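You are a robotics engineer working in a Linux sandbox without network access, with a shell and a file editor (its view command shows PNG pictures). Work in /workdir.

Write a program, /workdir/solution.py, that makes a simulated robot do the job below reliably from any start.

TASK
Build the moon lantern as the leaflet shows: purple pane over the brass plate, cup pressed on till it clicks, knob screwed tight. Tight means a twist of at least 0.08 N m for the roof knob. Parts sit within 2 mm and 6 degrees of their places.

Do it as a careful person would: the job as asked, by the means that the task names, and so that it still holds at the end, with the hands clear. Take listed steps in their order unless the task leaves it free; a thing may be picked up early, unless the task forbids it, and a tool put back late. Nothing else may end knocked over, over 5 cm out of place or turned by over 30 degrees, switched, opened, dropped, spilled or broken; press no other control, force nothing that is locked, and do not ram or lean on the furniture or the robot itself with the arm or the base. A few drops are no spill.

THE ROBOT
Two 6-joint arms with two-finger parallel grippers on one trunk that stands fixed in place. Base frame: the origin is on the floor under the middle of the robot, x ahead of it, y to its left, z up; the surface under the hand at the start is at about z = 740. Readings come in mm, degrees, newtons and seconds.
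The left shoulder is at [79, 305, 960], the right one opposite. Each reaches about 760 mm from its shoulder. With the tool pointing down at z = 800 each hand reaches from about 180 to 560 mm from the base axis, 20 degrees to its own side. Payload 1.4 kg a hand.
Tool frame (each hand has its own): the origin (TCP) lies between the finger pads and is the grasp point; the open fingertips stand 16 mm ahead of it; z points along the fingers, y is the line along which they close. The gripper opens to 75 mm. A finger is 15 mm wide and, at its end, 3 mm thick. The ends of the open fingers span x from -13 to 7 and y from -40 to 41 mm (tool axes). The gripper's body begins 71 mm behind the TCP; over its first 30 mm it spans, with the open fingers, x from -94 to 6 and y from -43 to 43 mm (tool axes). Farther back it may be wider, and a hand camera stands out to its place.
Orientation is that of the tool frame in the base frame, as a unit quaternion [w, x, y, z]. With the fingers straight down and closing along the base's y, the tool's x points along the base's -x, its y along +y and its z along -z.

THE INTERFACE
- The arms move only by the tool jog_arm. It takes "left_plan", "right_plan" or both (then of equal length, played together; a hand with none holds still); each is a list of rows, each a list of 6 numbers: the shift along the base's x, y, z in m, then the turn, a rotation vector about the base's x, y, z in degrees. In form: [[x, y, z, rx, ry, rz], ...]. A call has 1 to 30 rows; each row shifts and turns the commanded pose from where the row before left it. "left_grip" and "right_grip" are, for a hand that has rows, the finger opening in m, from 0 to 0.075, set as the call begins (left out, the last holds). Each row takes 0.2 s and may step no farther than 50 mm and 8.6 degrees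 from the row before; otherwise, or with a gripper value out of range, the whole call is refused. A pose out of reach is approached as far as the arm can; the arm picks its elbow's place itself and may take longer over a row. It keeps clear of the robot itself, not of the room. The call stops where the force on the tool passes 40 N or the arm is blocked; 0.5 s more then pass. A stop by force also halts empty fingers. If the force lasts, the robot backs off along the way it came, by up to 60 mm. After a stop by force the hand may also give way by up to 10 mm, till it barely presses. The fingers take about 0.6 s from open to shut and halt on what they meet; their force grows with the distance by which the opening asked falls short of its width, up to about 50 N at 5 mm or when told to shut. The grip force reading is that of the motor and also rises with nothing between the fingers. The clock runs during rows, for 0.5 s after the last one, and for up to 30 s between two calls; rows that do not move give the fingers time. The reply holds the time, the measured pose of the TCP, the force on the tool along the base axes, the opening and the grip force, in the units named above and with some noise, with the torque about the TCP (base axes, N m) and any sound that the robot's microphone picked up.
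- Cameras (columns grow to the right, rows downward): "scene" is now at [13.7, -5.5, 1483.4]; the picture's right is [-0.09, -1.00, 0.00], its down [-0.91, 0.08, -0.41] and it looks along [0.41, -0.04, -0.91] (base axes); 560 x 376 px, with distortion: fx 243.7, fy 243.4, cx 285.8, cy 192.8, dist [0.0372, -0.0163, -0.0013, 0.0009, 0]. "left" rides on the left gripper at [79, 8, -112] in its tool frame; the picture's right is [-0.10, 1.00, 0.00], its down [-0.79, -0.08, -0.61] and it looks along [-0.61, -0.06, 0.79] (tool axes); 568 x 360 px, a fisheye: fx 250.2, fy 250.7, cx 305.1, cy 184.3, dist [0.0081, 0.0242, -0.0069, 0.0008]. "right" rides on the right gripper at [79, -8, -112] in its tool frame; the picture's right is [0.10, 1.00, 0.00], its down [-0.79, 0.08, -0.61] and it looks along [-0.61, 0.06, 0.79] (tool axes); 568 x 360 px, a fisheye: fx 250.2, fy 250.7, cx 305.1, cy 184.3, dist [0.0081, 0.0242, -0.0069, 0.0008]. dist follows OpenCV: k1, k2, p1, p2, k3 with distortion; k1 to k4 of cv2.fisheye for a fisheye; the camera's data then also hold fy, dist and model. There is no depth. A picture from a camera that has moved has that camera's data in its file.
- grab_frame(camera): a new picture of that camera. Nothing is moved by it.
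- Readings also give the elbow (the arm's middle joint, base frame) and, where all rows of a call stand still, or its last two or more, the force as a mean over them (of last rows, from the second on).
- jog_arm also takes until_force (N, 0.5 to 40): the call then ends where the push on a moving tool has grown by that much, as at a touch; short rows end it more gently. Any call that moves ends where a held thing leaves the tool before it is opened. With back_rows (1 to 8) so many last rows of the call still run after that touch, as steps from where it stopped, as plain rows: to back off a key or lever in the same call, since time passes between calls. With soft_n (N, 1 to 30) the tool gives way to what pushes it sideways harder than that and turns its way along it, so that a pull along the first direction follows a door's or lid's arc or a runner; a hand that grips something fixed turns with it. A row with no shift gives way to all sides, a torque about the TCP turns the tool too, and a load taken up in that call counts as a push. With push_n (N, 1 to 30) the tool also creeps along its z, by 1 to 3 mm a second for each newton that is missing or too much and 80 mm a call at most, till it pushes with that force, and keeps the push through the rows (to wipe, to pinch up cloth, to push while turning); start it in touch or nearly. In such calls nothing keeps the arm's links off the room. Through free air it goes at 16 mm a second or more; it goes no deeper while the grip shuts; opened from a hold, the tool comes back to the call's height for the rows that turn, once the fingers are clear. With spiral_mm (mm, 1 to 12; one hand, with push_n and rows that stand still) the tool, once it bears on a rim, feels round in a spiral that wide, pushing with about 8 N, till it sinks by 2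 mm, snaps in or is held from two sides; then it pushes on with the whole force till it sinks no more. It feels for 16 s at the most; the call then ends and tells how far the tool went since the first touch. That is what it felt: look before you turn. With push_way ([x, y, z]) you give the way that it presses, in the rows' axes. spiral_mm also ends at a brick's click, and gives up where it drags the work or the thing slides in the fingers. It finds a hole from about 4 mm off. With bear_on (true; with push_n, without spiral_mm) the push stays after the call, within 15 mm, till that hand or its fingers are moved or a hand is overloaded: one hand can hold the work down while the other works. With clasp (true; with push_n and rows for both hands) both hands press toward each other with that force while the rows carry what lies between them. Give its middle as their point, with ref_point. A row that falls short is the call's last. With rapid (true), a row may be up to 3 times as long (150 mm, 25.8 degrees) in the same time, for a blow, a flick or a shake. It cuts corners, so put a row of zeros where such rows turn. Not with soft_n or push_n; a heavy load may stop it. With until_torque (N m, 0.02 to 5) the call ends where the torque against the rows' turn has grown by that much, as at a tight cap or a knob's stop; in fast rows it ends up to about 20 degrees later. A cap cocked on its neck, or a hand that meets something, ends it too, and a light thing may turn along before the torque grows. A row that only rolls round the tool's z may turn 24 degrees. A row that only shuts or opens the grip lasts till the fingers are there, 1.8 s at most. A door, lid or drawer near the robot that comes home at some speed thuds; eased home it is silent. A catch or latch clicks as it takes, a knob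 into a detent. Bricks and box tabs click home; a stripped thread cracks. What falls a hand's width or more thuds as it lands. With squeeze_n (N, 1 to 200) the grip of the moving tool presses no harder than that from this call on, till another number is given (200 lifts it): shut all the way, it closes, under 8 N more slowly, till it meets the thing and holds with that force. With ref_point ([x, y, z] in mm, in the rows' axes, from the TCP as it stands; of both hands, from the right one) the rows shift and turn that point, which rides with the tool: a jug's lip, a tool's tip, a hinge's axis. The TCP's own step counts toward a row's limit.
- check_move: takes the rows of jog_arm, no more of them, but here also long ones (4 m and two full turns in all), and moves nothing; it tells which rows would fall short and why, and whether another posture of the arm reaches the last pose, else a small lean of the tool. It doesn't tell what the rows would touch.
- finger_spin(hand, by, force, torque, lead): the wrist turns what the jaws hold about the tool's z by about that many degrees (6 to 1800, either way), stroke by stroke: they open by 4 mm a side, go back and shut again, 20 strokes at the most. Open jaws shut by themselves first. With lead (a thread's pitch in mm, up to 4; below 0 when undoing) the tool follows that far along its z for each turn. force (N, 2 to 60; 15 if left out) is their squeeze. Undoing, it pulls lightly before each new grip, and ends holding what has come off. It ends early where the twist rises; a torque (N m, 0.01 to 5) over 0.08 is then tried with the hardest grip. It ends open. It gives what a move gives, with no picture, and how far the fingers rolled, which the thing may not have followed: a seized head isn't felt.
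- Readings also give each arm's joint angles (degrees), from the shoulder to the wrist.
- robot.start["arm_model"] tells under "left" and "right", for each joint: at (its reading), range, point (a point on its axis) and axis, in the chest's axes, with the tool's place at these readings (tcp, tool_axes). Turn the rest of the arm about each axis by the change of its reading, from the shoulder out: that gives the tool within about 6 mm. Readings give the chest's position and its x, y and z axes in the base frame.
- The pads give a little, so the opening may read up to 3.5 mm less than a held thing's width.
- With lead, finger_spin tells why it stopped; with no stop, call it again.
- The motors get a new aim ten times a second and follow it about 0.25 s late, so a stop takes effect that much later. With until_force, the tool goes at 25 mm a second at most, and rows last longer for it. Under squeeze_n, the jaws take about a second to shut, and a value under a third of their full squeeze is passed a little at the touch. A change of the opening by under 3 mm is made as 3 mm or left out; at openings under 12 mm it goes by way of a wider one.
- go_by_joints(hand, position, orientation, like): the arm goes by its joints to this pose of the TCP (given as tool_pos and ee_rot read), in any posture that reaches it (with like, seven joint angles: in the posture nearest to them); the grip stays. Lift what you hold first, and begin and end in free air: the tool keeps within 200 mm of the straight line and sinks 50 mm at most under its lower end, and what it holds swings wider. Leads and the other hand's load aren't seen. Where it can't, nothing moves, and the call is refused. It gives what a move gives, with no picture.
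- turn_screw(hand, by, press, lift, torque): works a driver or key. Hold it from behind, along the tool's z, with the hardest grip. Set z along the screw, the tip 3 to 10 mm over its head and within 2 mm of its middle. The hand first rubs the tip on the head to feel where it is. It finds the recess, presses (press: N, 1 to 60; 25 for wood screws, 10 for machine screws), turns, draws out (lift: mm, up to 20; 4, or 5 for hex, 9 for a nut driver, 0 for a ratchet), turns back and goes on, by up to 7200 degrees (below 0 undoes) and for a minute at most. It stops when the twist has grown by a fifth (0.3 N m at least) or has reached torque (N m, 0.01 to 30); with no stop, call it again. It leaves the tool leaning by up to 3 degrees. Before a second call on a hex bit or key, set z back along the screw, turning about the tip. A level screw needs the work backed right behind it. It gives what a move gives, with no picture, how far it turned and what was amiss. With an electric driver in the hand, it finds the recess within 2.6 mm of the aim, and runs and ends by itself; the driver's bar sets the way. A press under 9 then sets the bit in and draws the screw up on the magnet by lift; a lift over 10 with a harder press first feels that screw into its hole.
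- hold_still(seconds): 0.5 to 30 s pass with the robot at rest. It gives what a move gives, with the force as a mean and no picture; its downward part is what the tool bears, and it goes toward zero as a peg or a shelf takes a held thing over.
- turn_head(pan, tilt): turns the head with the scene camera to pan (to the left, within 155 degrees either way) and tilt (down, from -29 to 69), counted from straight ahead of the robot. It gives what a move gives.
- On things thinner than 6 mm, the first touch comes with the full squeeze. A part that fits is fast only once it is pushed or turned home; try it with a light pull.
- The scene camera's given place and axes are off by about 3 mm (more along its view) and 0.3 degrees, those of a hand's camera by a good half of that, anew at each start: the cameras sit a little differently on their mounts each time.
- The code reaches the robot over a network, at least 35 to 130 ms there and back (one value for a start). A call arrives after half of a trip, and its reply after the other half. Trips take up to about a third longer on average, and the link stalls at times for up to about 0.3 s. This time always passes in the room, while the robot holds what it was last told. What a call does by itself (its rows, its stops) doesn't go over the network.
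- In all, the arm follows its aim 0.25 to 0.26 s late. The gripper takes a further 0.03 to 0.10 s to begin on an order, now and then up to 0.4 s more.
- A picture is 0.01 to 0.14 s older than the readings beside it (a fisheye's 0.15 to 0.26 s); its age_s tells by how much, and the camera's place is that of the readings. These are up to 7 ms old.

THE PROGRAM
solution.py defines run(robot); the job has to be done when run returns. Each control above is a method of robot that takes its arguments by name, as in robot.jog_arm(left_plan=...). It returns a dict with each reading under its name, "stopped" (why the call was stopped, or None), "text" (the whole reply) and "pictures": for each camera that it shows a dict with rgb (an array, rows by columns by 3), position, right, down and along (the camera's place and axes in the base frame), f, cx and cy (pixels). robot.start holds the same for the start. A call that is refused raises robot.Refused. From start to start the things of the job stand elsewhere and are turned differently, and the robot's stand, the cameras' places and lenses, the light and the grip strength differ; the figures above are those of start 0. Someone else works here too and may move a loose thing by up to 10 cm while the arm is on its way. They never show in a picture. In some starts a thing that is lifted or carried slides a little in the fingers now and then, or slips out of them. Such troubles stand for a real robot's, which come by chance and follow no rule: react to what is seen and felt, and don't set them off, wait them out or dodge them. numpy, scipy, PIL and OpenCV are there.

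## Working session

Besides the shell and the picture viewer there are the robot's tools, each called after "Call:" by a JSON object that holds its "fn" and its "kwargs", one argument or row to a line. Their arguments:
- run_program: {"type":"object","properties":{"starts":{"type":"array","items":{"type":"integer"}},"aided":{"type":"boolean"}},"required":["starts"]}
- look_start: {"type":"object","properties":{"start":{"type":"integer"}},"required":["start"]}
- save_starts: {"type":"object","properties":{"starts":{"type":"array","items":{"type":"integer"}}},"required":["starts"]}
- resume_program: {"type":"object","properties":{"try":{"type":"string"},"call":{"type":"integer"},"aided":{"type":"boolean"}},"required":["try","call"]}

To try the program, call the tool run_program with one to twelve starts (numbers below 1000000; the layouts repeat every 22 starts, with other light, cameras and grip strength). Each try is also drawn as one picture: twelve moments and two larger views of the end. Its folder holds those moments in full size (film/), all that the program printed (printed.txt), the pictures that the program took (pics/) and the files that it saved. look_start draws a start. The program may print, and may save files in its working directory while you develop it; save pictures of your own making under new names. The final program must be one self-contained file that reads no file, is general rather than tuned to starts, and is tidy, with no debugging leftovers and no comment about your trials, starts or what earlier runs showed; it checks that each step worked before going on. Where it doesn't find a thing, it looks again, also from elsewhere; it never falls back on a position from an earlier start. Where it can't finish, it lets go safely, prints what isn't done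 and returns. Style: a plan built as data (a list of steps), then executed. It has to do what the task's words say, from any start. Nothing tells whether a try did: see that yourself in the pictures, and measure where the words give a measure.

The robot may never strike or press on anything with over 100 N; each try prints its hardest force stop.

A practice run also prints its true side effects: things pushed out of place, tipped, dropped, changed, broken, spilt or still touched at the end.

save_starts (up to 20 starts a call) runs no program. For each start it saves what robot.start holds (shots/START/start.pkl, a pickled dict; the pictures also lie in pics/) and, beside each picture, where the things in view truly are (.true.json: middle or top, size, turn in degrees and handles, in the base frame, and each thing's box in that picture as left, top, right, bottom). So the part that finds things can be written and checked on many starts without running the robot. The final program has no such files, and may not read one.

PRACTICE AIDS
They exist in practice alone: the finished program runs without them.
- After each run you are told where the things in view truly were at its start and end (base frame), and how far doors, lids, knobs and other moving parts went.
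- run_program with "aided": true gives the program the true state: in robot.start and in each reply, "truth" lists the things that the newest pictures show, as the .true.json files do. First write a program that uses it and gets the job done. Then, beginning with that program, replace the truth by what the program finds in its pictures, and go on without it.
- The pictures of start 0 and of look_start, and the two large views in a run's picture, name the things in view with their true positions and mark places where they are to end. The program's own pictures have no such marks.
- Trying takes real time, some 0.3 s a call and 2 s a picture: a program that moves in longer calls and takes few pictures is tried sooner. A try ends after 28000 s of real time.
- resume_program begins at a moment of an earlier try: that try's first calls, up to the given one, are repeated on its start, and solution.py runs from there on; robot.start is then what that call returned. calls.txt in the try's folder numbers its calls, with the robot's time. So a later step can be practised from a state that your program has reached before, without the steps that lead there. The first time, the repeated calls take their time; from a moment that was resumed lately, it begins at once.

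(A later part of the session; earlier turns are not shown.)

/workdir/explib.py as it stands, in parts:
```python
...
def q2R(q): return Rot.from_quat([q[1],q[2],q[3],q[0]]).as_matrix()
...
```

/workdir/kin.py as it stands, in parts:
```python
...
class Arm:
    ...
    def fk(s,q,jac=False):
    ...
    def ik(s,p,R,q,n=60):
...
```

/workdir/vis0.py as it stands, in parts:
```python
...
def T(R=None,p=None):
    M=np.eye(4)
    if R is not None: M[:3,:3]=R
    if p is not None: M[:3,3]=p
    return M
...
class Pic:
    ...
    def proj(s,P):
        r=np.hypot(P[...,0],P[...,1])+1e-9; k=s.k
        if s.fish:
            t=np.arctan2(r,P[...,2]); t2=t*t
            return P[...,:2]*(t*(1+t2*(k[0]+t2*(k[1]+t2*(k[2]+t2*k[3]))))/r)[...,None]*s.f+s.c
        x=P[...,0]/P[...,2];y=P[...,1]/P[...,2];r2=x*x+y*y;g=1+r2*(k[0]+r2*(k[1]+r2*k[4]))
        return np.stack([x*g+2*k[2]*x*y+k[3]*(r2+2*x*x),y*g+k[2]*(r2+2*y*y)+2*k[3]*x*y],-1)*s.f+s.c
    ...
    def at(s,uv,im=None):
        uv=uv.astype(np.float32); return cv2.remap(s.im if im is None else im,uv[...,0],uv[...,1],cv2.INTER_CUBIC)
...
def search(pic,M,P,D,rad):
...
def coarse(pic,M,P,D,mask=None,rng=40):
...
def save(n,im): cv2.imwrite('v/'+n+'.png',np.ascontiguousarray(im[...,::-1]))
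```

View /workdir/v/a.png

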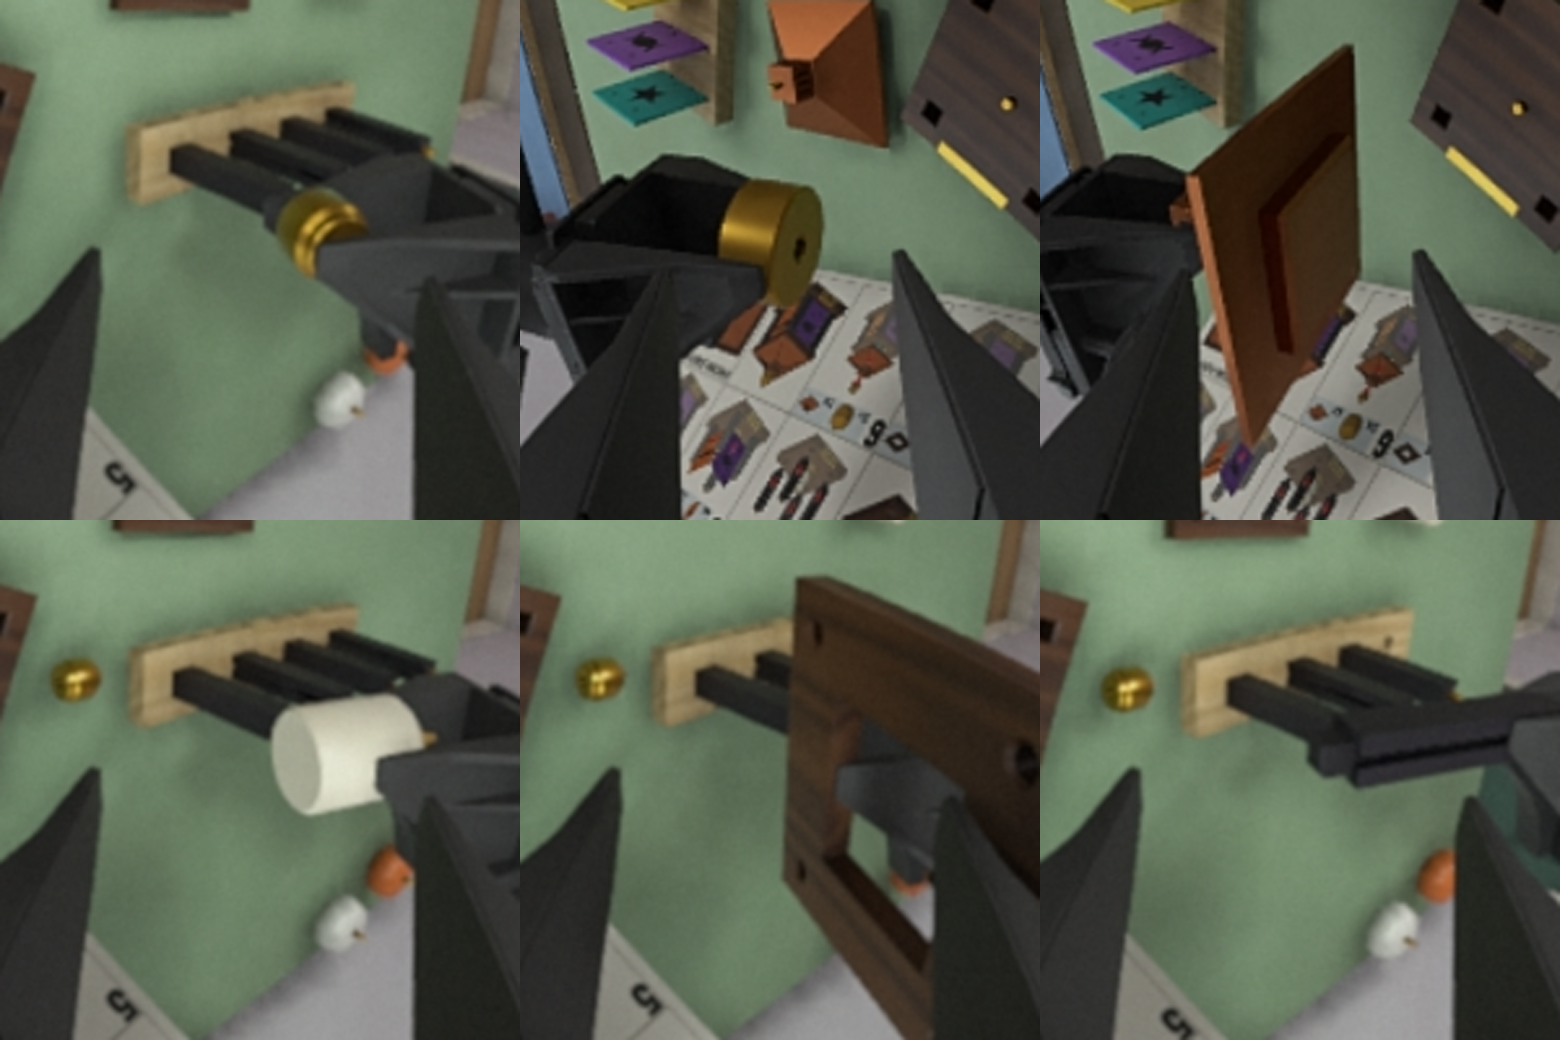

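View /workdir/v/b.png

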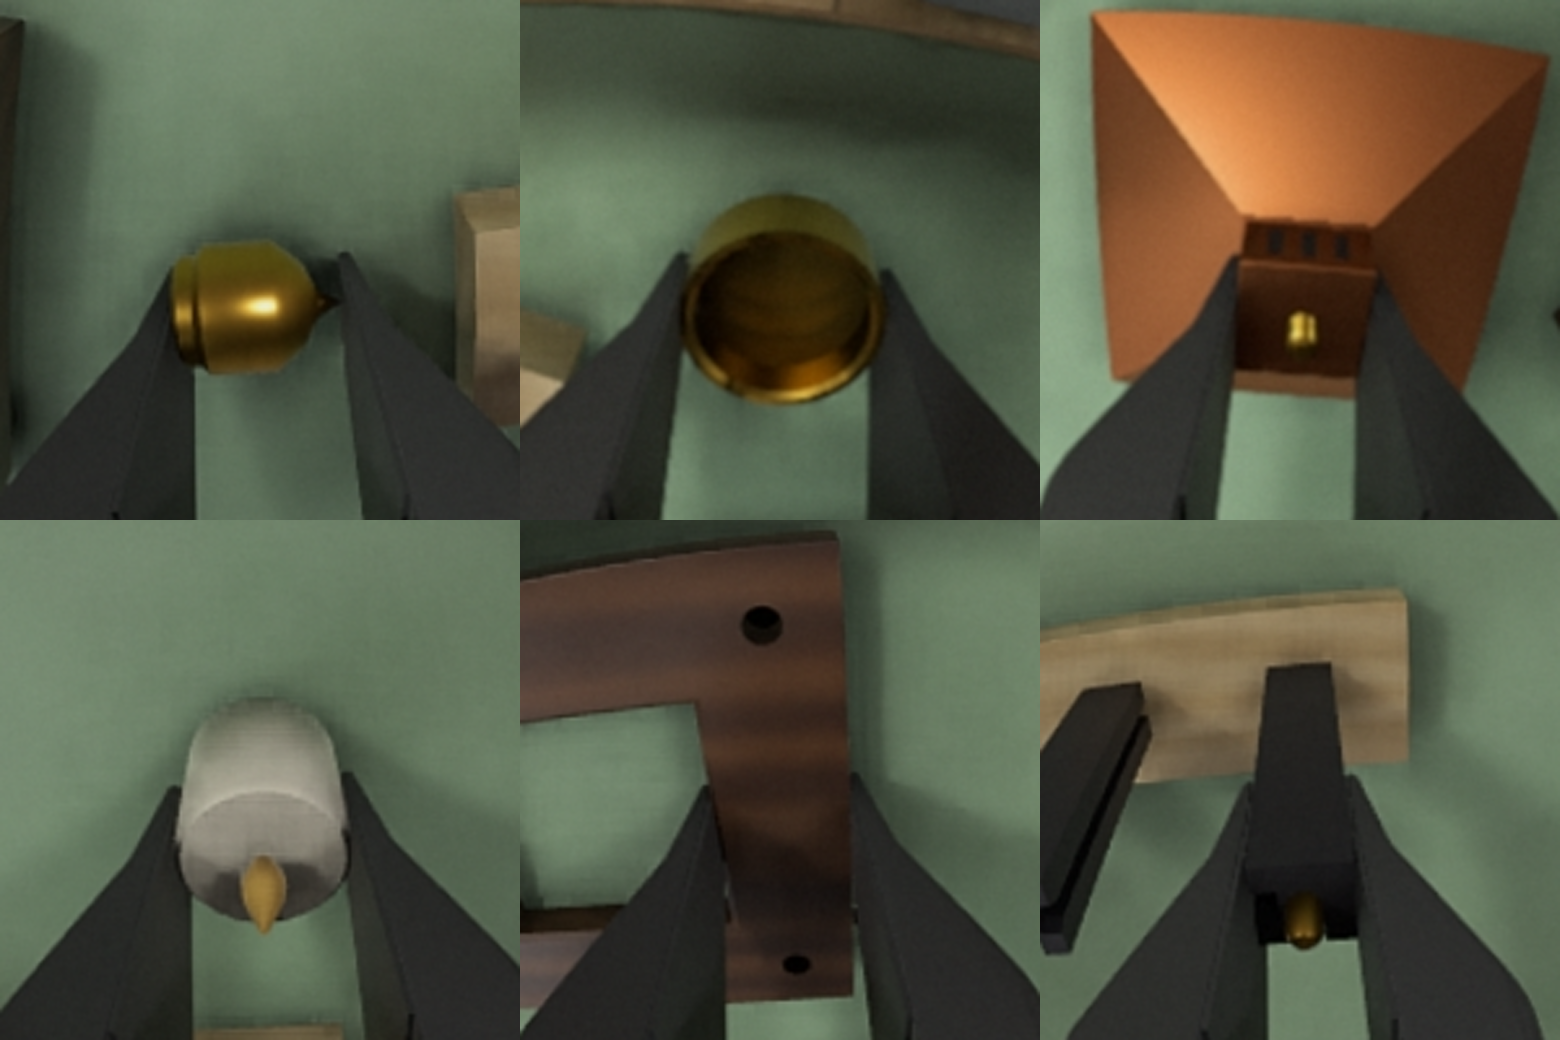

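```bash
cd /workdir; mkdir -p src
cat > src/a_geom.py <<'E'
import cv2
import numpy as np
from scipy import ndimage
from scipy.spatial import ConvexHull, cKDTree
from scipy.spatial.transform import Rotation

inv = np.linalg.inv
norm = np.linalg.norm
UP = np.array([0.0, 0.0, 1.0])
TABLE = 740.0
HANDS = ("left", "right")


# ---------------------------------------------------------------- poses (4 x 4, mm)

def unit(v):
    return v / (norm(v, axis=-1, keepdims=True) + 1e-12)


def rot(w):
    angle = float(np.sqrt(w[0] * w[0] + w[1] * w[1] + w[2] * w[2]))
    if angle < 1e-12:
        return np.eye(3)
    x, y, z = w[0] / angle, w[1] / angle, w[2] / angle
    k = np.array([[0, -z, y], [z, 0, -x], [-y, x, 0]])
    return np.eye(3) + np.sin(angle) * k + (1 - np.cos(angle)) * k @ k


def rotvec(r):
    return Rotation.from_matrix(r).as_rotvec()


def pose(r=None, p=None):
    m = np.eye(4)
    if r is not None:
        m[:3, :3] = r
    if p is not None:
        m[:3, 3] = p
    return m


def shift(x=0.0, y=0.0, z=0.0):
    return pose(p=(x, y, z))


def turn(x=0.0, y=0.0, z=0.0):
    return pose(rot(np.radians([x, y, z])))


def twist(v):
    return pose(rot(v[3:]), v[:3])


def untwist(m):
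    return np.r_[m[:3, 3], rotvec(m[:3, :3])]


def apply(m, points):
    return np.asarray(points, float) @ m[:3, :3].T + m[:3, 3]


def yaw_of(m):
    return np.degrees(np.arctan2(m[1, 0], m[0, 0]))


def tilt_of(m):
    return np.degrees(np.arccos(np.clip(m[2, 2], -1, 1)))


def wrap(angle, period=360.0):
    return (angle + period / 2) % period - period / 2


def spread(x, y, z, rx, ry, rz):
    """Standard deviations of a pose, given in mm and degrees."""
    return np.r_[x, y, z, np.radians([rx, ry, rz])]


# ---------------------------------------------------------------- shapes

def rect(a, b, z, x=0.0, y=0.0):
    return np.array([[x + i * a / 2, y + j * b / 2, z] for i, j in ((1, 1), (-1, 1), (-1, -1), (1, -1))])


def circle(diameter, z, x=0.0, y=0.0):
    count = 40 if diameter > 15 else 16
    t = np.arange(count) * 2 * np.pi / count
    return np.c_[x + diameter / 2 * np.cos(t), y + diameter / 2 * np.sin(t), np.full(count, float(z))]


class Shape:
    """A rigid thing as convex solids, which hide what is behind them, and edges, which are looked for."""

    def __init__(self):
        self.solids, self.edges, self.corners = [], [], []

    def solid(self, *rings, colour=None):
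        points = np.vstack(rings)
        planes = np.unique(ConvexHull(points).equations.round(5), axis=0)
        middle = (points.min(0) + points.max(0)) / 2
        self.solids.append((planes, middle, norm(points - middle, axis=1).max(), colour))
        self.corners.append(points)
        return self

    def outline(self, *rings, hole=False):
        """Edges of the surface through a rising stack of rings; a single ring is a mark on a top face."""
        count = len(rings[0])
        nxt = np.roll(np.arange(count), -1)
        sides = [unit(np.cross(b[nxt] - a, b - a[nxt])) * (-1 if hole else 1) for a, b in zip(rings, rings[1:])]
        top = np.tile(UP, (count, 1))
        faces = [-top] + sides + [top] if sides else [top, top]
        for k, ring in enumerate(rings):
            for i in range(count):
                n1, n2 = faces[k][i], faces[k + 1][i]
                self.edges.append((ring[i], ring[nxt[i]], n1, n2, not sides or n1 @ n2 < 0.85))
        for k, side in enumerate(sides):
            for i in range(count):
                self.edges.append((rings[k][i], rings[k + 1][i], side[i - 1], side[i], side[i - 1] @ side[i] < 0.85))
        return self

    def body(self, *rings, colour=None):
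        return self.solid(*rings, colour=colour).outline(*rings)

    def done(self, step=2.5):
        rows = []
        for k, (a, b, _, _, _) in enumerate(self.edges):
            count = max(1, int(round(norm(b - a) / step)))
            keep = range(1, count - 1) if count > 6 else range(count)
            rows += [(k, (i + 0.5) / count) for i in keep]
        self.edge = np.array([r[0] for r in rows], int)
        self.part = np.array([r[1] for r in rows])
        a, b, self.n1, self.n2, self.sharp = (np.array([e[i] for e in self.edges])[self.edge] for i in range(5))
        self.points, self.along = a + self.part[:, None] * (b - a), unit(b - a)
        self.box = np.array([np.vstack(self.corners).min(0), np.vstack(self.corners).max(0)])
        return self

    def hit(self, eye, ends, grow=0.0):
        """For lines from eye to ends: the share of the way at which each first meets the shape, and the solid met."""
        way = ends - eye
        length = norm(way, axis=1)
        first, which = np.full(len(ends), np.inf), np.full(len(ends), -1)
        for k, (planes, middle, radius, _) in enumerate(self.solids):
            to = middle - eye
            near = np.flatnonzero(to @ to - (way @ to / length) ** 2 < (radius + 2 * abs(grow)) ** 2)
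            if not len(near):
                continue
            rate = way[near] @ planes[:, :3].T
            rate[np.abs(rate) < 1e-9] = 1e-9
            t = (grow - planes[:, :3] @ eye - planes[:, 3]) / rate
            enter, leave = np.where(rate < 0, t, 0).max(1), np.where(rate > 0, t, np.inf).min(1)
            met = (enter < leave) & (enter < first[near])
            first[near[met]], which[near[met]] = enter[met], k
        return first, which

    def distance(self, points):
        """A lower bound of each point's distance from the shape; below zero inside."""
        return np.min([(points @ s[0][:, :3].T + s[0][:, 3]).max(1) for s in self.solids], axis=0)
E
cat > vis1.py <<'E'
exec(open('/workdir/src/a_geom.py').read())
import pickle
from vis0 import Pic,save,q2R,search,rect as rectify,gridded
from scipy.optimize import least_squares
def visible(pic,M,S,occ=()):
    eye=inv(M)[:3,3]; v=unit(eye-S.points); f1=(S.n1*v).sum(1); f2=(S.n2*v).sum(1)
    ok=np.where(S.sharp,(f1>0)|(f2>0),f1*f2<0); i=np.flatnonzero(ok)
    i=i[S.hit(eye,S.points[i],-0.15)[0]>1]
    for Mo,So in occ: i=i[So.hit(inv(Mo)[:3,3],apply(inv(Mo)@M,S.points[i]),1.)[0]>1]
    u=pic.proj(apply(M,S.points[i])); t=unit(pic.proj(apply(M,S.points[i]+.1*S.along[i]))-u)
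    d=u[None]-u[:,None]; al=np.abs((d*t[:,None]).sum(2)); ac=np.abs(d[...,0]*t[:,None,1]-d[...,1]*t[:,None,0])
    d3=S.points[i][None]-S.points[i][:,None]; off=norm(np.cross(d3,S.along[i][:,None]),axis=2)
    near=(al<2.5)&(np.abs(t@t.T)>.8)&(off>.8)
    return i,np.where(near,ac,99).min(1),(f1*f2<0)[i]
def draw(pic,items,s=3,box=None):
    im=cv2.resize(pic.rgb,None,fx=s,fy=s,interpolation=cv2.INTER_CUBIC); U=[]
    im=(255*(im/255.)**.7).astype(np.uint8)
    for M,S in items:
        i,_,_=visible(pic,M,S); u=(pic.proj(apply(M,S.points[i]))+.5)*s-.5; U.append(u)
        for p in u: cv2.circle(im,tuple(np.round(p*16).astype(int)),12,(255,0,255),-1,cv2.LINE_AA,4)
    if box is None:
        U=np.vstack(U); c=(U.min(0)+U.max(0))/2; return cv2.getRectSubPix(im,(500,500),tuple(map(float,c)))
    return im[box[1]*s:box[3]*s,box[0]*s:box[2]*s]
def bundle(build,par,free,views,rads=(3,2,2,1.5),prior=None,gap=2.2):
    """views: [pic,M,mask]; fits poses and named dimensions"""
    par=dict(par); nf=len(free)
    for rad in rads:
        S=build(**par).done(); dP=[]
        for k in free:
            S2=build(**dict(par,**{k:par[k]+.05})); a,b=(np.array([e[j] for e in S2.edges])[S.edge] for j in(0,1))
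            dP.append((a+S.part[:,None]*(b-a)-S.points)/.05)
        dP=np.array(dP).reshape(nf,len(S.points),3); ms=[]
        for pic,M,mask in views:
            i,g,sil=visible(pic,M,S); i=i[g>gap]
            m,n,ok,b=search(pic,M,S.points[i],S.along[i],rad); ok&=b>6
            if mask is not None: ok&=pic.at(m[None],mask)[0]<.5
            ms.append((i[ok],m[ok],n[ok]))
        x=np.zeros(nf+6*len(views))
        for it in range(6):
            H=np.eye(len(x))*1e-4; H[:nf,:nf]+=np.eye(nf)*.05; gr=np.zeros(len(x)); res=[]
            for v,((pic,M,_),(i,m,n)) in enumerate(zip(views,ms)):
                sl=slice(nf+6*v,nf+6*v+6); M=M@twist(x[sl]); P=S.points[i]+np.einsum('k,kij->ij',x[:nf],dP[:,i])
                f=lambda P:((pic.proj(apply(M,P))-m)*n).sum(1); r=f(P); g=np.stack([(f(P+e*.01)-r)/.01 for e in np.eye(3)],1)
                Jm=np.zeros((len(r),len(x))); Jm[:,:nf]=np.einsum('kij,ij->ik',dP[:,i],g); Jm[:,sl]=np.c_[g,np.cross(P,g)]
                w=1/(1+(r/(rad/5))**2); H+=Jm.T@(Jm*w[:,None]); gr+=Jm.T@(w*r); res.append(r)
                if prior is not None:
                    e=untwist(inv(prior[v][0])@M); W=.05/prior[v][1]**2; H[sl,sl]+=np.diag(W); gr[sl]+=W*e
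            x-=np.linalg.solve(H,gr)
        for k,d in zip(free,x): par[k]+=d
        for v,vw in enumerate(views): vw[1]=vw[1]@twist(x[nf+6*v:nf+6*v+6])
    sd=np.sqrt(np.diag(inv(H))[:nf])*.3
    print({k:(round(par[k],2),round(s,2)) for k,s in zip(free,sd)},'med res',np.round([np.median(np.abs(r)) for r in res],2))
    return par
E
cat > a2.py <<'E'
from vis1 import *
log=pickle.load(open('runs/004_start0/log.pkl','rb')); out,masks=pickle.load(open('a1.pkl','rb'))
G=[(h,Pic(r['pictures'][h]),r) for h in('left','right') for r in [r for t,r,c in log if t=='grab '+h][:14]]
def base(a=132,b=132,h=20,s=45,w=13.2,pw=60,p0=57.5,p1=66.5,ph=1):
    S=Shape().body(rect(a,b,-h),rect(a,b,0))
    for i in(1,-1):
        for j in(1,-1): S.outline(rect(w,w,0,i*s,j*s))
    S.body(rect(pw,p1-p0,0,0,-(p0+p1)/2),rect(pw,p1-p0,ph,0,-(p0+p1)/2))
    return S
par=dict(a=132,b=132,h=20,s=45,w=13.2,pw=60,p0=57.5,p1=66.5,ph=.3)
views=[[p,M,masks[h]] for (h,p,r),(_,M) in zip(G,out)]
from vis0 import coarse
# restart each view from the sockets alone
for v,(h,p,r) in zip(views,G):
    best=None
    S=base(**par).done(); M=inv(p.T)@shift(391,-50,760)@turn(z=65); i,g,_=visible(p,M,S)
    v[1]=coarse(p,M,S.points[i],S.along[i],v[2])
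bundle(base,par,[],views,rads=(6,4,3,3,2))
par=bundle(base,par,['b','h','s','w','pw','p0','p1'],views)
W=shift(391,-50,760)@turn(z=65)
for (h,p,r),v in zip(G,views):
    C=W@inv(v[1]); print(h,np.round(C[:3,3]-p.T[:3,3],1),np.round(np.degrees(rotvec(C[:3,:3]@p.T[:3,:3].T)),1))
pickle.dump([(h,v[1],p.T,r[h+'_joint angles'],r[h+'_tool_pos'],r[h+'_ee_rot'],r[h+'_contact_force']) for (h,p,r),v in zip(G,views)],open('a2.pkl','wb'))
S=base(**par).done(); save('a',np.hstack([draw(v[0],[(v[1],S)],3) for v in (views[0],views[7],views[16])]))
E
python3 a2.py
```

```text
{} med res [0.11 0.18 0.11 0.19 0.15 0.13 0.54 0.14 0.11 0.14 0.13 0.15 0.1  0.12
 0.19 0.22 0.15 0.13 0.11 0.11 0.12 0.1  0.13]
{'b': (np.float64(132.07), np.float64(0.05)), 'h': (np.float64(18.88), np.float64(0.07)), 's': (np.float64(45.14), np.float64(0.02)), 'w': (np.float64(12.93), np.float64(0.03)), 'pw': (np.float64(60.46), np.float64(0.07)), 'p0': (np.float64(57.83), np.float64(0.03)), 'p1': (np.float64(67.22), np.float64(0.05))} med res [0.11 0.14 0.09 0.16 0.13 0.08 0.46 0.11 0.1  0.11 0.08 0.13 0.08 0.1
 0.09 0.09 0.09 0.1  0.09 0.09 0.11 0.08 0.08]
left [-4.7 -5.7 -5.3] [-0.4 -1.8  1.5]
left [-6.8 -5.9 -4.3] [-0.2 -1.2  1.7]
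left [-3.6 -1.2 -4.3] [-0.8 -0.6  1.7]
left [-4.2  1.7 -3.3] [-0.6 -0.4  1.8]
left [-6.4  3.9 -3. ] [-0.9 -0.3  1.9]
left [-7.1 -2.9 -2.4] [-0.8 -0.5  1.5]
left [-13.  -88.4  13.9] [19.1  3.6  7.6]
left [-4.8 -3.4 -4.3] [-0.1 -1.4  1.7]
left [-8.1 -7.4 -5.3] [-0.2 -1.6  1.5]
right [ 2.2 -4.  -0. ] [-1.6  0.9 -0.4]
right [ 4.4 -3.   3.6] [-1.9  1.8 -1. ]
right [ 4.4 -3.4  1.7] [-1.8  1.7 -1. ]
right [ 5.2 -4.7 -1.1] [-1.9  2.  -1. ]
right [ 6.8 -6.4 -3.1] [-1.8  2.7 -0.9]
right [ 3.5 -6.1 -0.6] [-1.5  2.3 -0.2]
right [ 2.4 -6.4 -0.3] [-1.5  2.2 -0.3]
right [5.5 1.3 5.4] [-1.8  1.8 -0.5]
right [ 4.6 -5.3  0. ] [-1.3  0.7 -0.1]
right [ 3.7 -3.7 -0.6] [-2.2  1.5 -0.3]
right [ 5.6 -4.2 -3.9] [-2.2  1.8 -0.3]
right [ 6.  -5.6 -6.4] [-2.2  2.1 -0.6]
right [ 3.8 -3.2  3. ] [-1.6  1.4 -1.1]
right [ 4.5 -3.9  3.6] [-1.7  1.7 -0.9]
```

View /workdir/v/a.png

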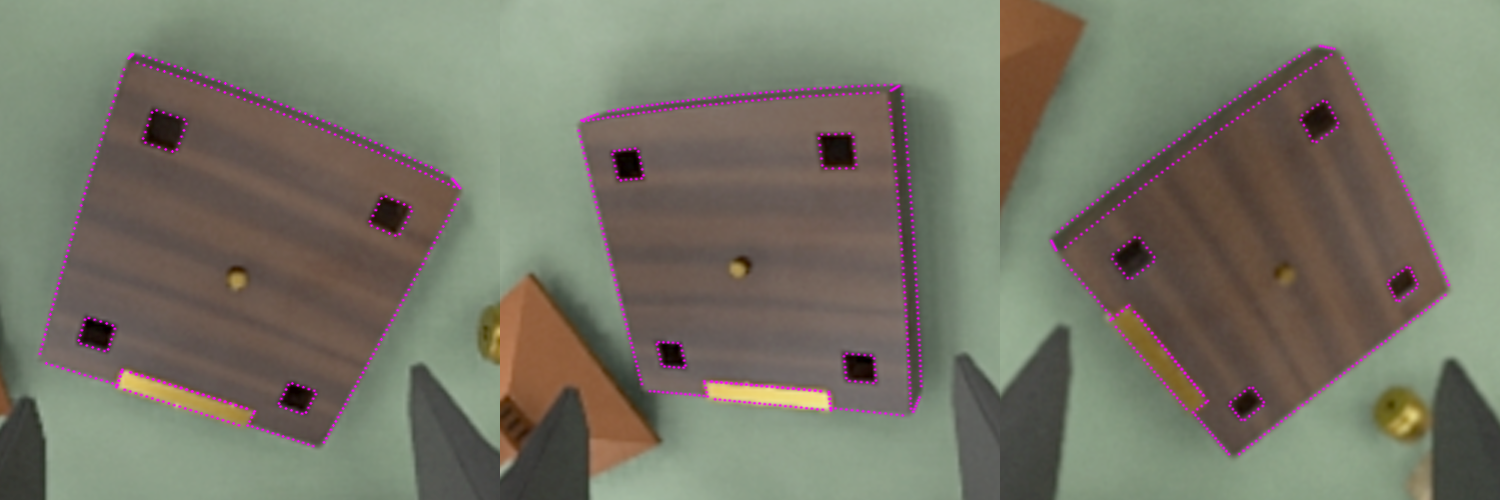

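```bash
cd /workdir; cat > a3.py <<'E'
import sys
src=open('a2.py').read()
for g in (1.6,2.2):
    s=src.replace("views=[[","for h,p,r in G: p.im=(255*(p.im/255)**%f*2).astype(np.float32)\nviews=[["%g).replace("for (h,p,r),v in zip(G,views):\n    C=","for (h,p,r),v in []:\n    C=").replace("bundle(base,par,[],","views.pop(6);G.pop(6)\nbundle(base,par,[],")
    exec(s)
E
python3 a3.py | grep "'b'" | sed 's/np.float64//g' | cut -c1-260; cat > a4.py <<'E'
from vis1 import *
from kin import Arm,J
st=pickle.load(open('shots/0/start.pkl','rb')); D=pickle.load(open('a2.pkl','rb'))
for h in HANDS:
    A=Arm(st,h); d=[v for v in D if v[0]==h]; rows=[]
    for _,M,Tc,qj,tp,tq,F in d:
        q0=np.radians(np.array(qj)[J]); q,_=A.ik(np.array(tp),q2R(tq),q0); p,R=A.fk(q); mount=inv(pose(R,p))@Tc
        rows.append((M,q,mount))
    print(h,np.round(np.mean([r[2] for r in rows],0),3)[:3].tolist())
    mount=rows[0][2]
    def tau(q):
        p,R,Jm,P=A.fk(q,True); ax=Jm[3:].T
        C=[(P[1]+P[2])/2,(P[2]+P[3])/2,P[4],(P[5]+p)/2]; m=[1.2,1.0,.5,.9]; first=[1,2,3,5]
        return np.array([sum(mm*9.81e-3*np.cross(c-P[j],-UP)@ax[j] for c,mm,f in zip(C,m,first) if f>=j) for j in range(6)])
    for mode in (0,1,2):
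        def f(x,raw=False):
            W=shift(391+x[0],-50+x[1],760)@turn(z=65+x[2]); out=[]
            for M,q,mt in rows:
                dq=x[3:9]+(x[15:21]*tau(q) if mode else 0)+(x[21:27]*np.tanh(tau(q)/.05) if mode==2 else 0)
                p,R=A.fk(q+np.radians(dq)); C=pose(R,p)@mt@twist(np.r_[x[9:12],np.radians(x[12:15])])
                E=inv(W)@C@M; out.append(np.r_[E[:3,3],np.degrees(rotvec(E[:3,:3]))])
            out=np.array(out)
            if raw: return out
            return np.r_[(out/[.4,.4,.4,.2,.2,.2]).ravel(),x/np.r_[.4,.4,.4,[3]*6,[2]*3,[.2]*3,[1]*6,[1]*6]]
        r=least_squares(f,np.zeros(27)); x=r.x.round(2); print(mode,'rms',f(r.x,True).std(0).round(2),'base',x[:3],'off',x[3:9],'mount',x[9:15],'flex',x[15:21],'lash',x[21:])
    print(f(r.x,True).round(1)); print(np.array([tau(r[1]) for r in rows]).round(1)[:4])
E
python3 a4.py
```

```text
{'b': ((132.13), (0.05)), 'h': ((19.37), (0.07)), 's': ((45.08), (0.02)), 'w': ((13.83), (0.03)), 'pw': ((60.13), (0.07)), 'p0': ((57.89), (0.03)), 'p1': ((67.18), (0.05))} med res [0.1  0.14 0.09 0.14 0.12 0.08 0.1  0.1  0.09 0.09 0.12 0.1  0.1  0.09
{'b': ((132.1), (0.05)), 'h': ((19.82), (0.07)), 's': ((45.01), (0.02)), 'w': ((14.36), (0.03)), 'pw': ((59.78), (0.07)), 'p0': ((57.92), (0.03)), 'p1': ((67.07), (0.05))} med res [0.1  0.13 0.09 0.13 0.11 0.08 0.1  0.1  0.11 0.1  0.12 0.11 0.09 0.09
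left [[-0.096, -0.787, -0.609, 78.771], [0.995, -0.077, -0.058, 8.472], [-0.001, -0.612, 0.791, -112.06]]
0 rms [0.56 1.17 0.4  0.34 0.2  0.19] base [ 0.81 -0.77 -0.51] off [ 0.25  0.52  0.53 -1.51  0.4   1.39] mount [-1.67 -0.93 -3.68 -0.87 -0.    0.04] flex [0. 0. 0. 0. 0. 0.] lash [0. 0. 0. 0. 0. 0.]
1 rms [0.6  0.93 0.41 0.28 0.18 0.17] base [ 0.48 -0.41 -0.55] off [ 0.25 -1.6  -3.96 -0.67  0.37  1.36] mount [-1.56 -4.6   0.68 -0.55 -0.03  0.01] flex [-0.    0.17  0.76  0.94  1.44  0.34] lash [0. 0. 0. 0. 0. 0.]
2 rms [0.47 0.82 0.4  0.3  0.19 0.18] base [ 0.41 -0.33 -0.62] off [ 0.26 -1.23 -1.85 -1.    0.4   1.29] mount [-1.42 -3.85  0.2  -0.63 -0.06 -0.01] flex [0.   0.13 0.47 0.53 1.85 0.04] lash [ 0.   -0.14 -0.21  0.12 -0.17  0.12]
[[-0.8  0.6 -0.3  0.6 -0.2  0.2]
 [-0.2 -1.9 -0.6 -0.2  0.2 -0.1]
 [-0.1  0.2  0.7 -0.4 -0.1 -0.2]
 [-0.1  0.2  0.1 -0.   0.1 -0.2]
 [ 0.4 -0.3  0.   0.2  0.  -0.3]
 [-0.1  0.2  0.2 -0.   0.1  0.2]
 [-0.1  1.  -0.4  0.4 -0.1  0. ]
 [ 0.9 -0.4  0.4  0.4  0.5  0.1]]
[[ 0.  11.   4.7  0.1  0.1 -0. ]
 [ 0.  11.4  4.7 -0.   0.1 -0. ]
 [ 0.  11.3  4.6 -0.  -0.1 -0. ]
 [ 0.  11.3  4.7  0.1 -0.2 -0. ]]
right [[0.099, -0.786, -0.61, 78.587], [0.995, 0.078, 0.061, -7.213], [0.0, -0.613, 0.79, -112.339]]
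0 rms [1.37 1.13 1.36 0.3  0.3  0.33] base [-3.5  -2.48 -0.97] off [-0.91  0.74  0.65  1.17  0.28  0.67] mount [-0.57  2.02 -2.24 -0.34 -0.01  0.02] flex [0. 0. 0. 0. 0. 0.] lash [0. 0. 0. 0. 0. 0.]
1 rms [1.23 0.95 0.82 0.17 0.35 0.33] base [-0.62 -0.31 -0.89] off [-0.9   1.84 -6.79  3.2   0.32  0.61] mount [-0.18 -2.57  1.85 -0.36 -0.01  0.01] flex [ 0.   -0.01  0.92  0.47  0.5  -0.82] lash [0. 0. 0. 0. 0. 0.]
2 rms [1.23 0.94 0.81 0.18 0.35 0.32] base [-0.62 -0.31 -0.88] off [-0.89  1.7  -5.83  3.1   0.32  0.61] mount [-0.21 -2.4   1.61 -0.33  0.    0.01] flex [-0.   -0.02  0.88  0.38  0.1  -0.03] lash [-0.    0.19 -0.65  0.05  0.08 -0.22]
[[-1.5  0.3 -0.6  0.3  0.4 -0.3]
 [ 1.5 -0.5 -1.4 -0.1 -0.5  0.4]
 [ 0.4  1.3  0.2  0.4 -0.5  0.4]
 [-0.5  1.5  0.1  0.1 -0.4  0.3]
 [ 0.4  0.9 -0.4 -0.3 -0.2  0.3]
 [-0.3 -1.1  0.9  0.1  0.3 -0.3]
 [-2.3 -1.3  0.6  0.1  0.6 -0.5]
 [-1.7 -0.1 -0.1  0.3 -0.5 -0.4]
 [-0.8 -1.1  1.8  0.   0.2 -0.1]
 [ 1.9 -1.1  0.6  0.1 -0.5 -0.2]
 [ 0.7 -0.1  0.1  0.1 -0.1 -0.2]
 [ 1.4  0.2  0.   0.1  0.1 -0.2]
 [-0.5  1.3 -0.5  0.2 -0.   0.5]
 [ 0.8  0.2 -1.2 -0.2 -0.2  0.2]]
[[ 0.   8.9  4.8  0.1  0.1 -0. ]
 [ 0.   9.4  4.6 -0.   0.  -0. ]
 [ 0.   9.3  4.7 -0.  -0.1 -0. ]
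 [ 0.   9.3  4.8  0.1 -0.2 -0. ]]
```

```bash
cd /workdir; cat > a5.py <<'E'
from vis1 import *
from kin import Arm,J
st=pickle.load(open('shots/0/start.pkl','rb')); D=pickle.load(open('a2.pkl','rb')); log=pickle.load(open('runs/004_start0/log.pkl','rb'))
for h in HANDS[::-1]:
    A=Arm(st,h); d=[v for v in D if v[0]==h]; rows=[]
    for _,M,Tc,qj,tp,tq,F in d:
        q0=np.radians(np.array(qj)[J]); q,_=A.ik(np.array(tp),q2R(tq),q0); p,R=A.fk(q); mount=inv(pose(R,p))@Tc
        k=[i for i,(t,r,c) in enumerate(log) if t=='grab '+h and r[h+'_tool_pos']==tp][0]
        qc,_=A.ik(*log[k][2][h],q); prev=[r for t,r,c in log[:k-1] if t=='go '+h][-1]
        rows.append((M,q,mount,np.degrees(q-qc),np.degrees(q)-np.array(prev[h+'_joint angles'])[J]))
    def tau(q):
        p,R,Jm,P=A.fk(q,True); ax=Jm[3:].T
        C=[(P[1]+P[2])/2,(P[2]+P[3])/2,P[4],(P[5]+p)/2]; m=[1.2,1.0,.5,.9]; first=[1,2,3,5]
        return np.array([sum(mm*9.81e-3*np.cross(c-P[j],-UP)@ax[j] for c,mm,f in zip(C,m,first) if f>=j) for j in range(6)])
    for mode in (1,2,3):
        def f(x,raw=False):
            W=shift(391+x[0],-50+x[1],760)@turn(z=65+x[2]); out=[]
            for M,q,mt,lag,mv in rows:
                dq=x[3:9]+x[15:21]*(tau(q)-[0,10,4.7,0,0,0])+x[21:27]*(lag if mode==1 else -np.tanh(mv/.5) if mode==2 else np.sin(q*6))+x[27:33]*(q-rows[0][1])
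                p,R=A.fk(q+np.radians(dq)); C=pose(R,p)@mt@twist(np.r_[x[9:12],np.radians(x[12:15])])
                E=inv(W)@C@M; out.append(np.r_[E[:3,3],np.degrees(rotvec(E[:3,:3]))])
            out=np.array(out)
            if raw: return out
            return np.r_[(out/[.3,.3,.3,.15,.15,.15]).ravel(),x/np.r_[.4,.4,.4,[3]*6,[2]*3,[.2]*3,[.5]*6,[1]*6,[.3]*6]]
        r=least_squares(f,np.zeros(33)); x=r.x.round(2); print(h,mode,'rms',f(r.x,True).std(0).round(2),'base',x[:3],'off',x[3:9],'mount',x[9:15],'flex',x[15:21],'lash',x[21:27],'gain',x[27:])
E
python3 a5.py
```

```text
right 1 rms [0.57 0.41 0.57 0.15 0.3  0.08] base [-0.89 -0.46 -1.19] off [-0.86  1.47 -2.14  3.    0.34  0.92] mount [ 0.09 -1.88  1.54 -0.25  0.01  0.02] flex [-0.   -0.11  0.56  0.4   0.59 -0.2 ] lash [0.4  0.07 0.08 0.3  0.05 0.34] gain [-0.19  0.37  0.09  0.56 -0.08  0.03]
right 2 rms [0.89 0.57 0.66 0.17 0.29 0.13] base [-0.9  -0.5  -1.02] off [-0.87  1.49 -2.02  2.87  0.37  0.86] mount [-0.19 -1.7   1.07 -0.33  0.04  0.05] flex [ 0.   -0.14  0.46  0.74 -0.12  0.04] lash [ 0.13  0.07 -0.09  0.12  0.29  0.44] gain [-0.08  0.43 -0.2   0.51 -0.17  0.16]
right 3 rms [1.09 0.86 0.74 0.17 0.31 0.28] base [-1.07 -0.63 -1.  ] off [-0.82  1.63 -2.63  3.63  0.29  0.63] mount [-0.09 -3.48  3.45 -0.55 -0.03 -0.01] flex [-0.   -0.01  0.96  0.15 -0.56 -0.44] lash [ 0.18 -0.01  0.03 -0.03  0.93  0.04] gain [ 0.43  0.15  0.11 -0.32  0.36 -0.14]
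left 1 rms [0.29 0.29 0.17 0.19 0.18 0.13] base [ 0.31 -0.23 -0.55] off [ 0.43 -0.54  1.53 -1.78  0.5   1.36] mount [-0.84 -2.8  -0.23 -0.61 -0.06 -0.04] flex [-0.   -0.04  0.18  1.47  0.59  0.17] lash [0.35 0.09 0.2  0.24 0.12 0.13] gain [ 0.39  0.07 -0.76  0.28 -0.02 -0.05]
left 2 rms [0.41 0.43 0.24 0.22 0.23 0.09] base [ 0.27 -0.2  -0.51] off [ 0.38 -0.46  1.15 -1.54  0.47  1.37] mount [-0.77 -3.57  0.02 -0.54 -0.03 -0.01] flex [0.   0.02 0.56 1.25 0.57 0.21] lash [0.04 0.06 0.05 0.18 0.18 0.12] gain [ 0.41  0.04 -0.65  0.21  0.14 -0.09]
left 3 rms [0.59 0.73 0.41 0.22 0.17 0.14] base [ 0.29 -0.22 -0.49] off [ 0.35 -0.36  1.35 -1.75  0.55  1.36] mount [-0.55 -3.26 -0.84 -0.61 -0.12 -0.08] flex [0.   0.01 0.61 1.16 0.87 0.14] lash [-0.08  0.13  0.08 -0.03 -0.1   0.08] gain [ 0.19 -0.03 -0.85 -0.06 -0.06 -0.21]
```

View /workdir/v/a.png

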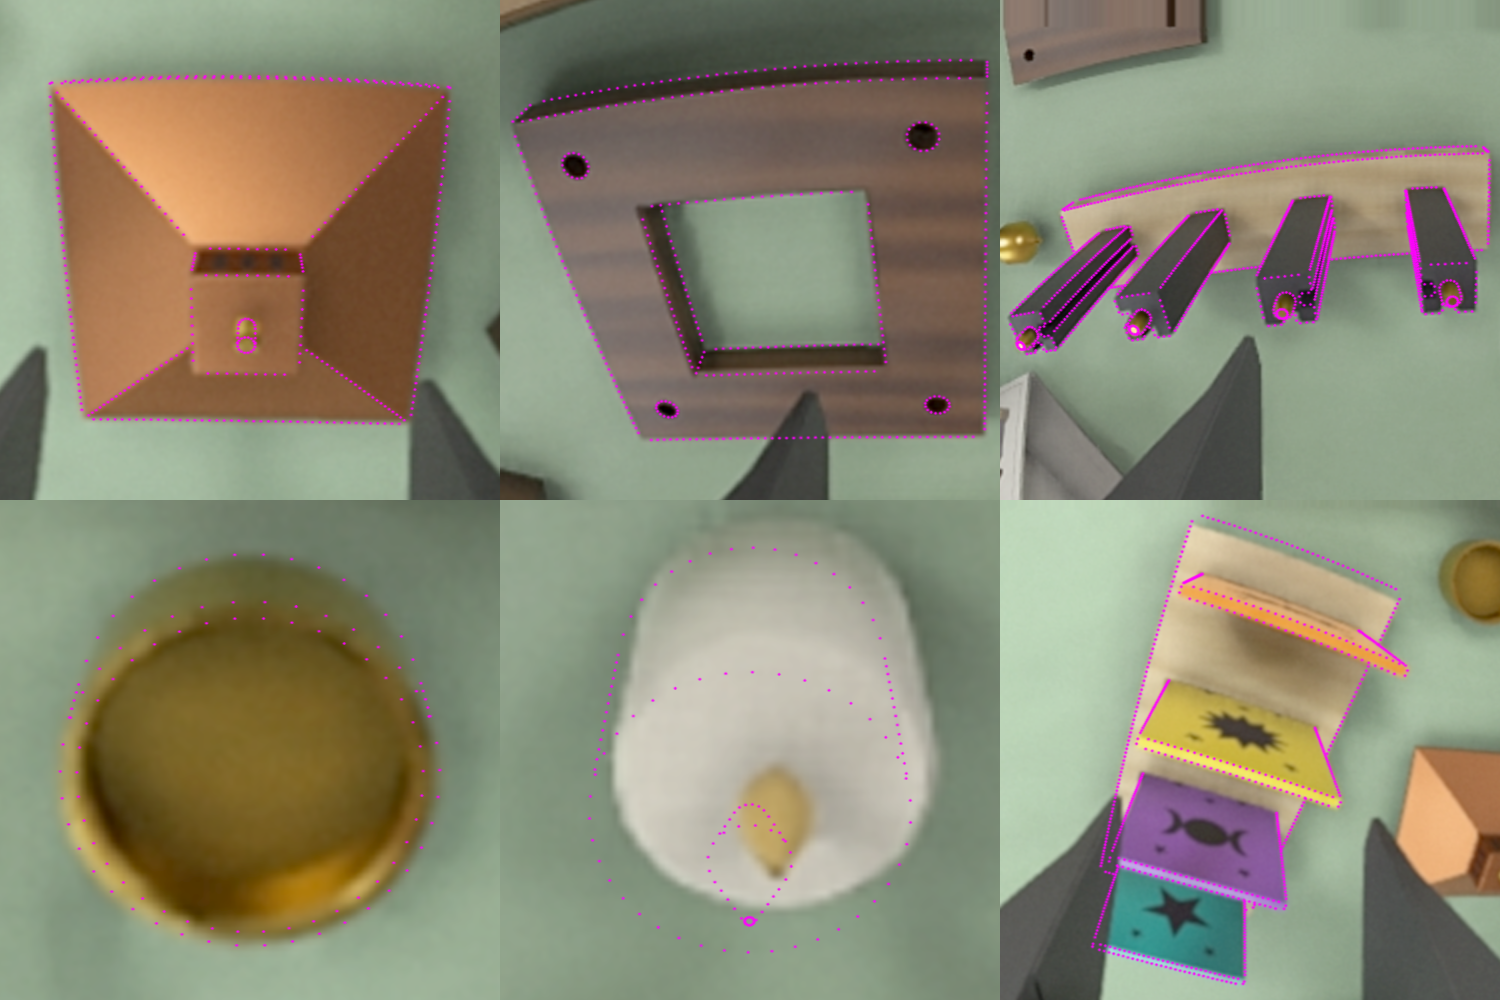

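```bash
cd /workdir
cat > a7.py <<'E'
from a6 import *
ims=[]
for p in (PI[3][12],PI[5][28]):
    im=cv2.resize((255*np.clip(p.rgb/200.,0,1)**.55).astype(np.uint8)[130:360,140:490],None,fx=3.2,fy=3.2,interpolation=cv2.INTER_CUBIC)
    for u in range(140,490,20):
        cv2.putText(im,str(u),(int((u-140+.5)*3.2)-10,12),0,.4,(255,0,0))
        for v in range(140,360,20): cv2.circle(im,(int((u-140+.5)*3.2),int((v-130+.5)*3.2)),1,(255,0,0),-1); cv2.putText(im,str(v),(0,int((v-130)*3.2)+4),0,.4,(255,0,0))
    ims.append(im); print(p.h,p.r[p.h+'_width'])
save('a',np.vstack(ims))
E
python3 a7.py
```

```text
Traceback (most recent call last):
  File "/workdir/a7.py", line 8, in <module>
    ims.append(im); print(p.h,p.r[p.h+'_width'])
                              ~~~^^^^^^^^^^^^^^
KeyError: 'left_width'
```

View /workdir/v/a.png

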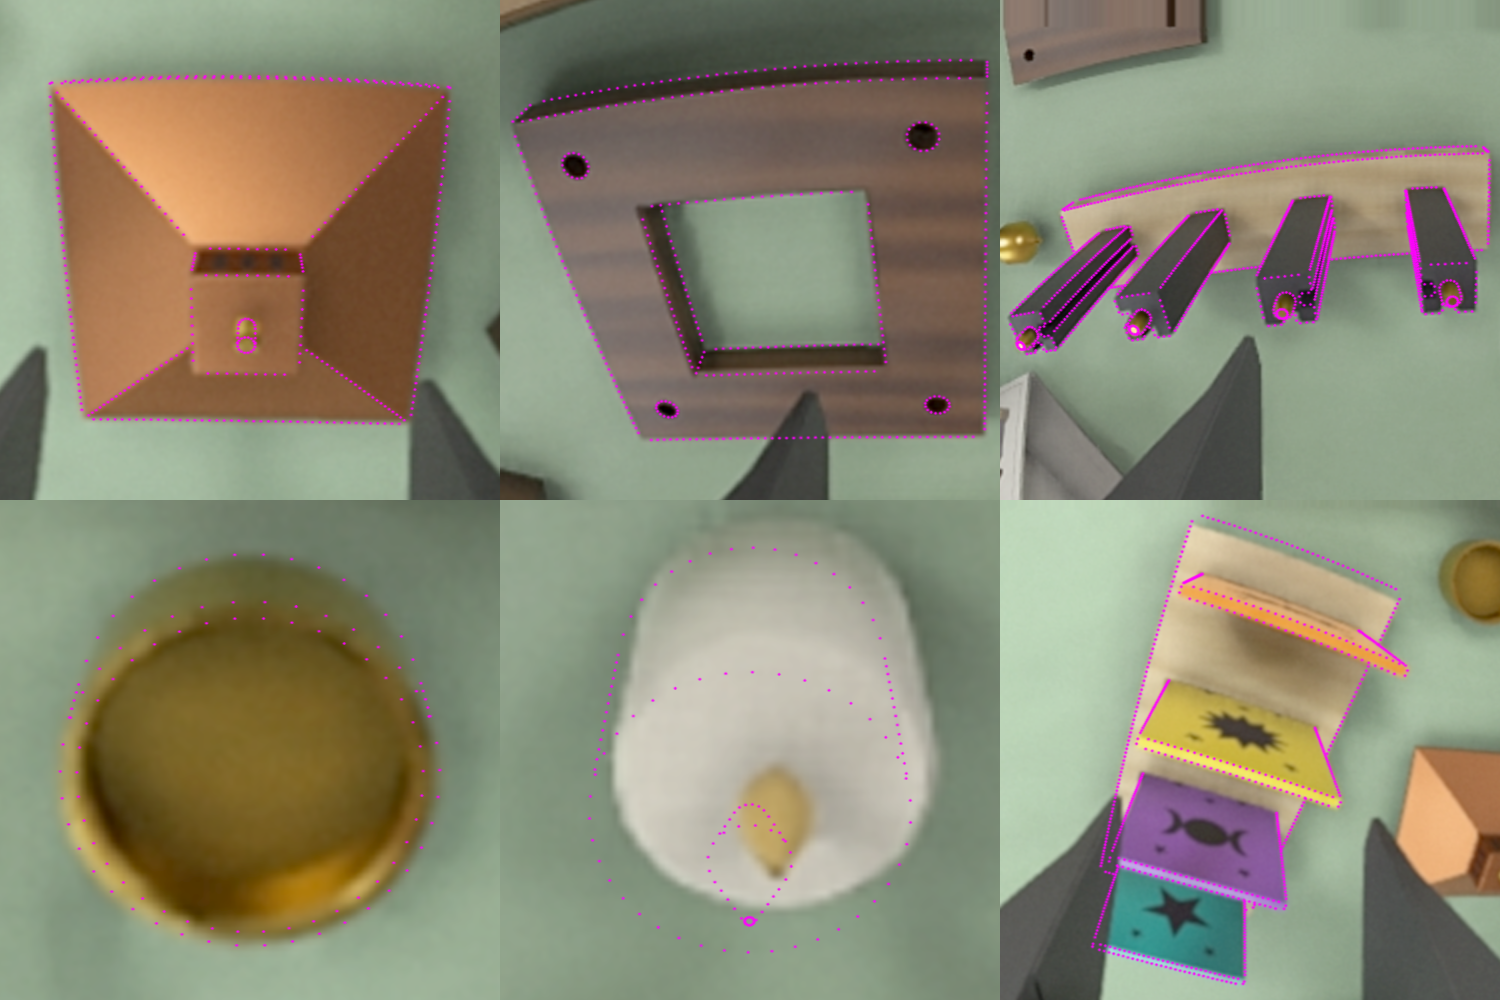

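```bash
cd /workdir; sed -i 's/; print(p.h,p.r.*//' a7.py; python3 a7.py
```

```text
(no output)
```

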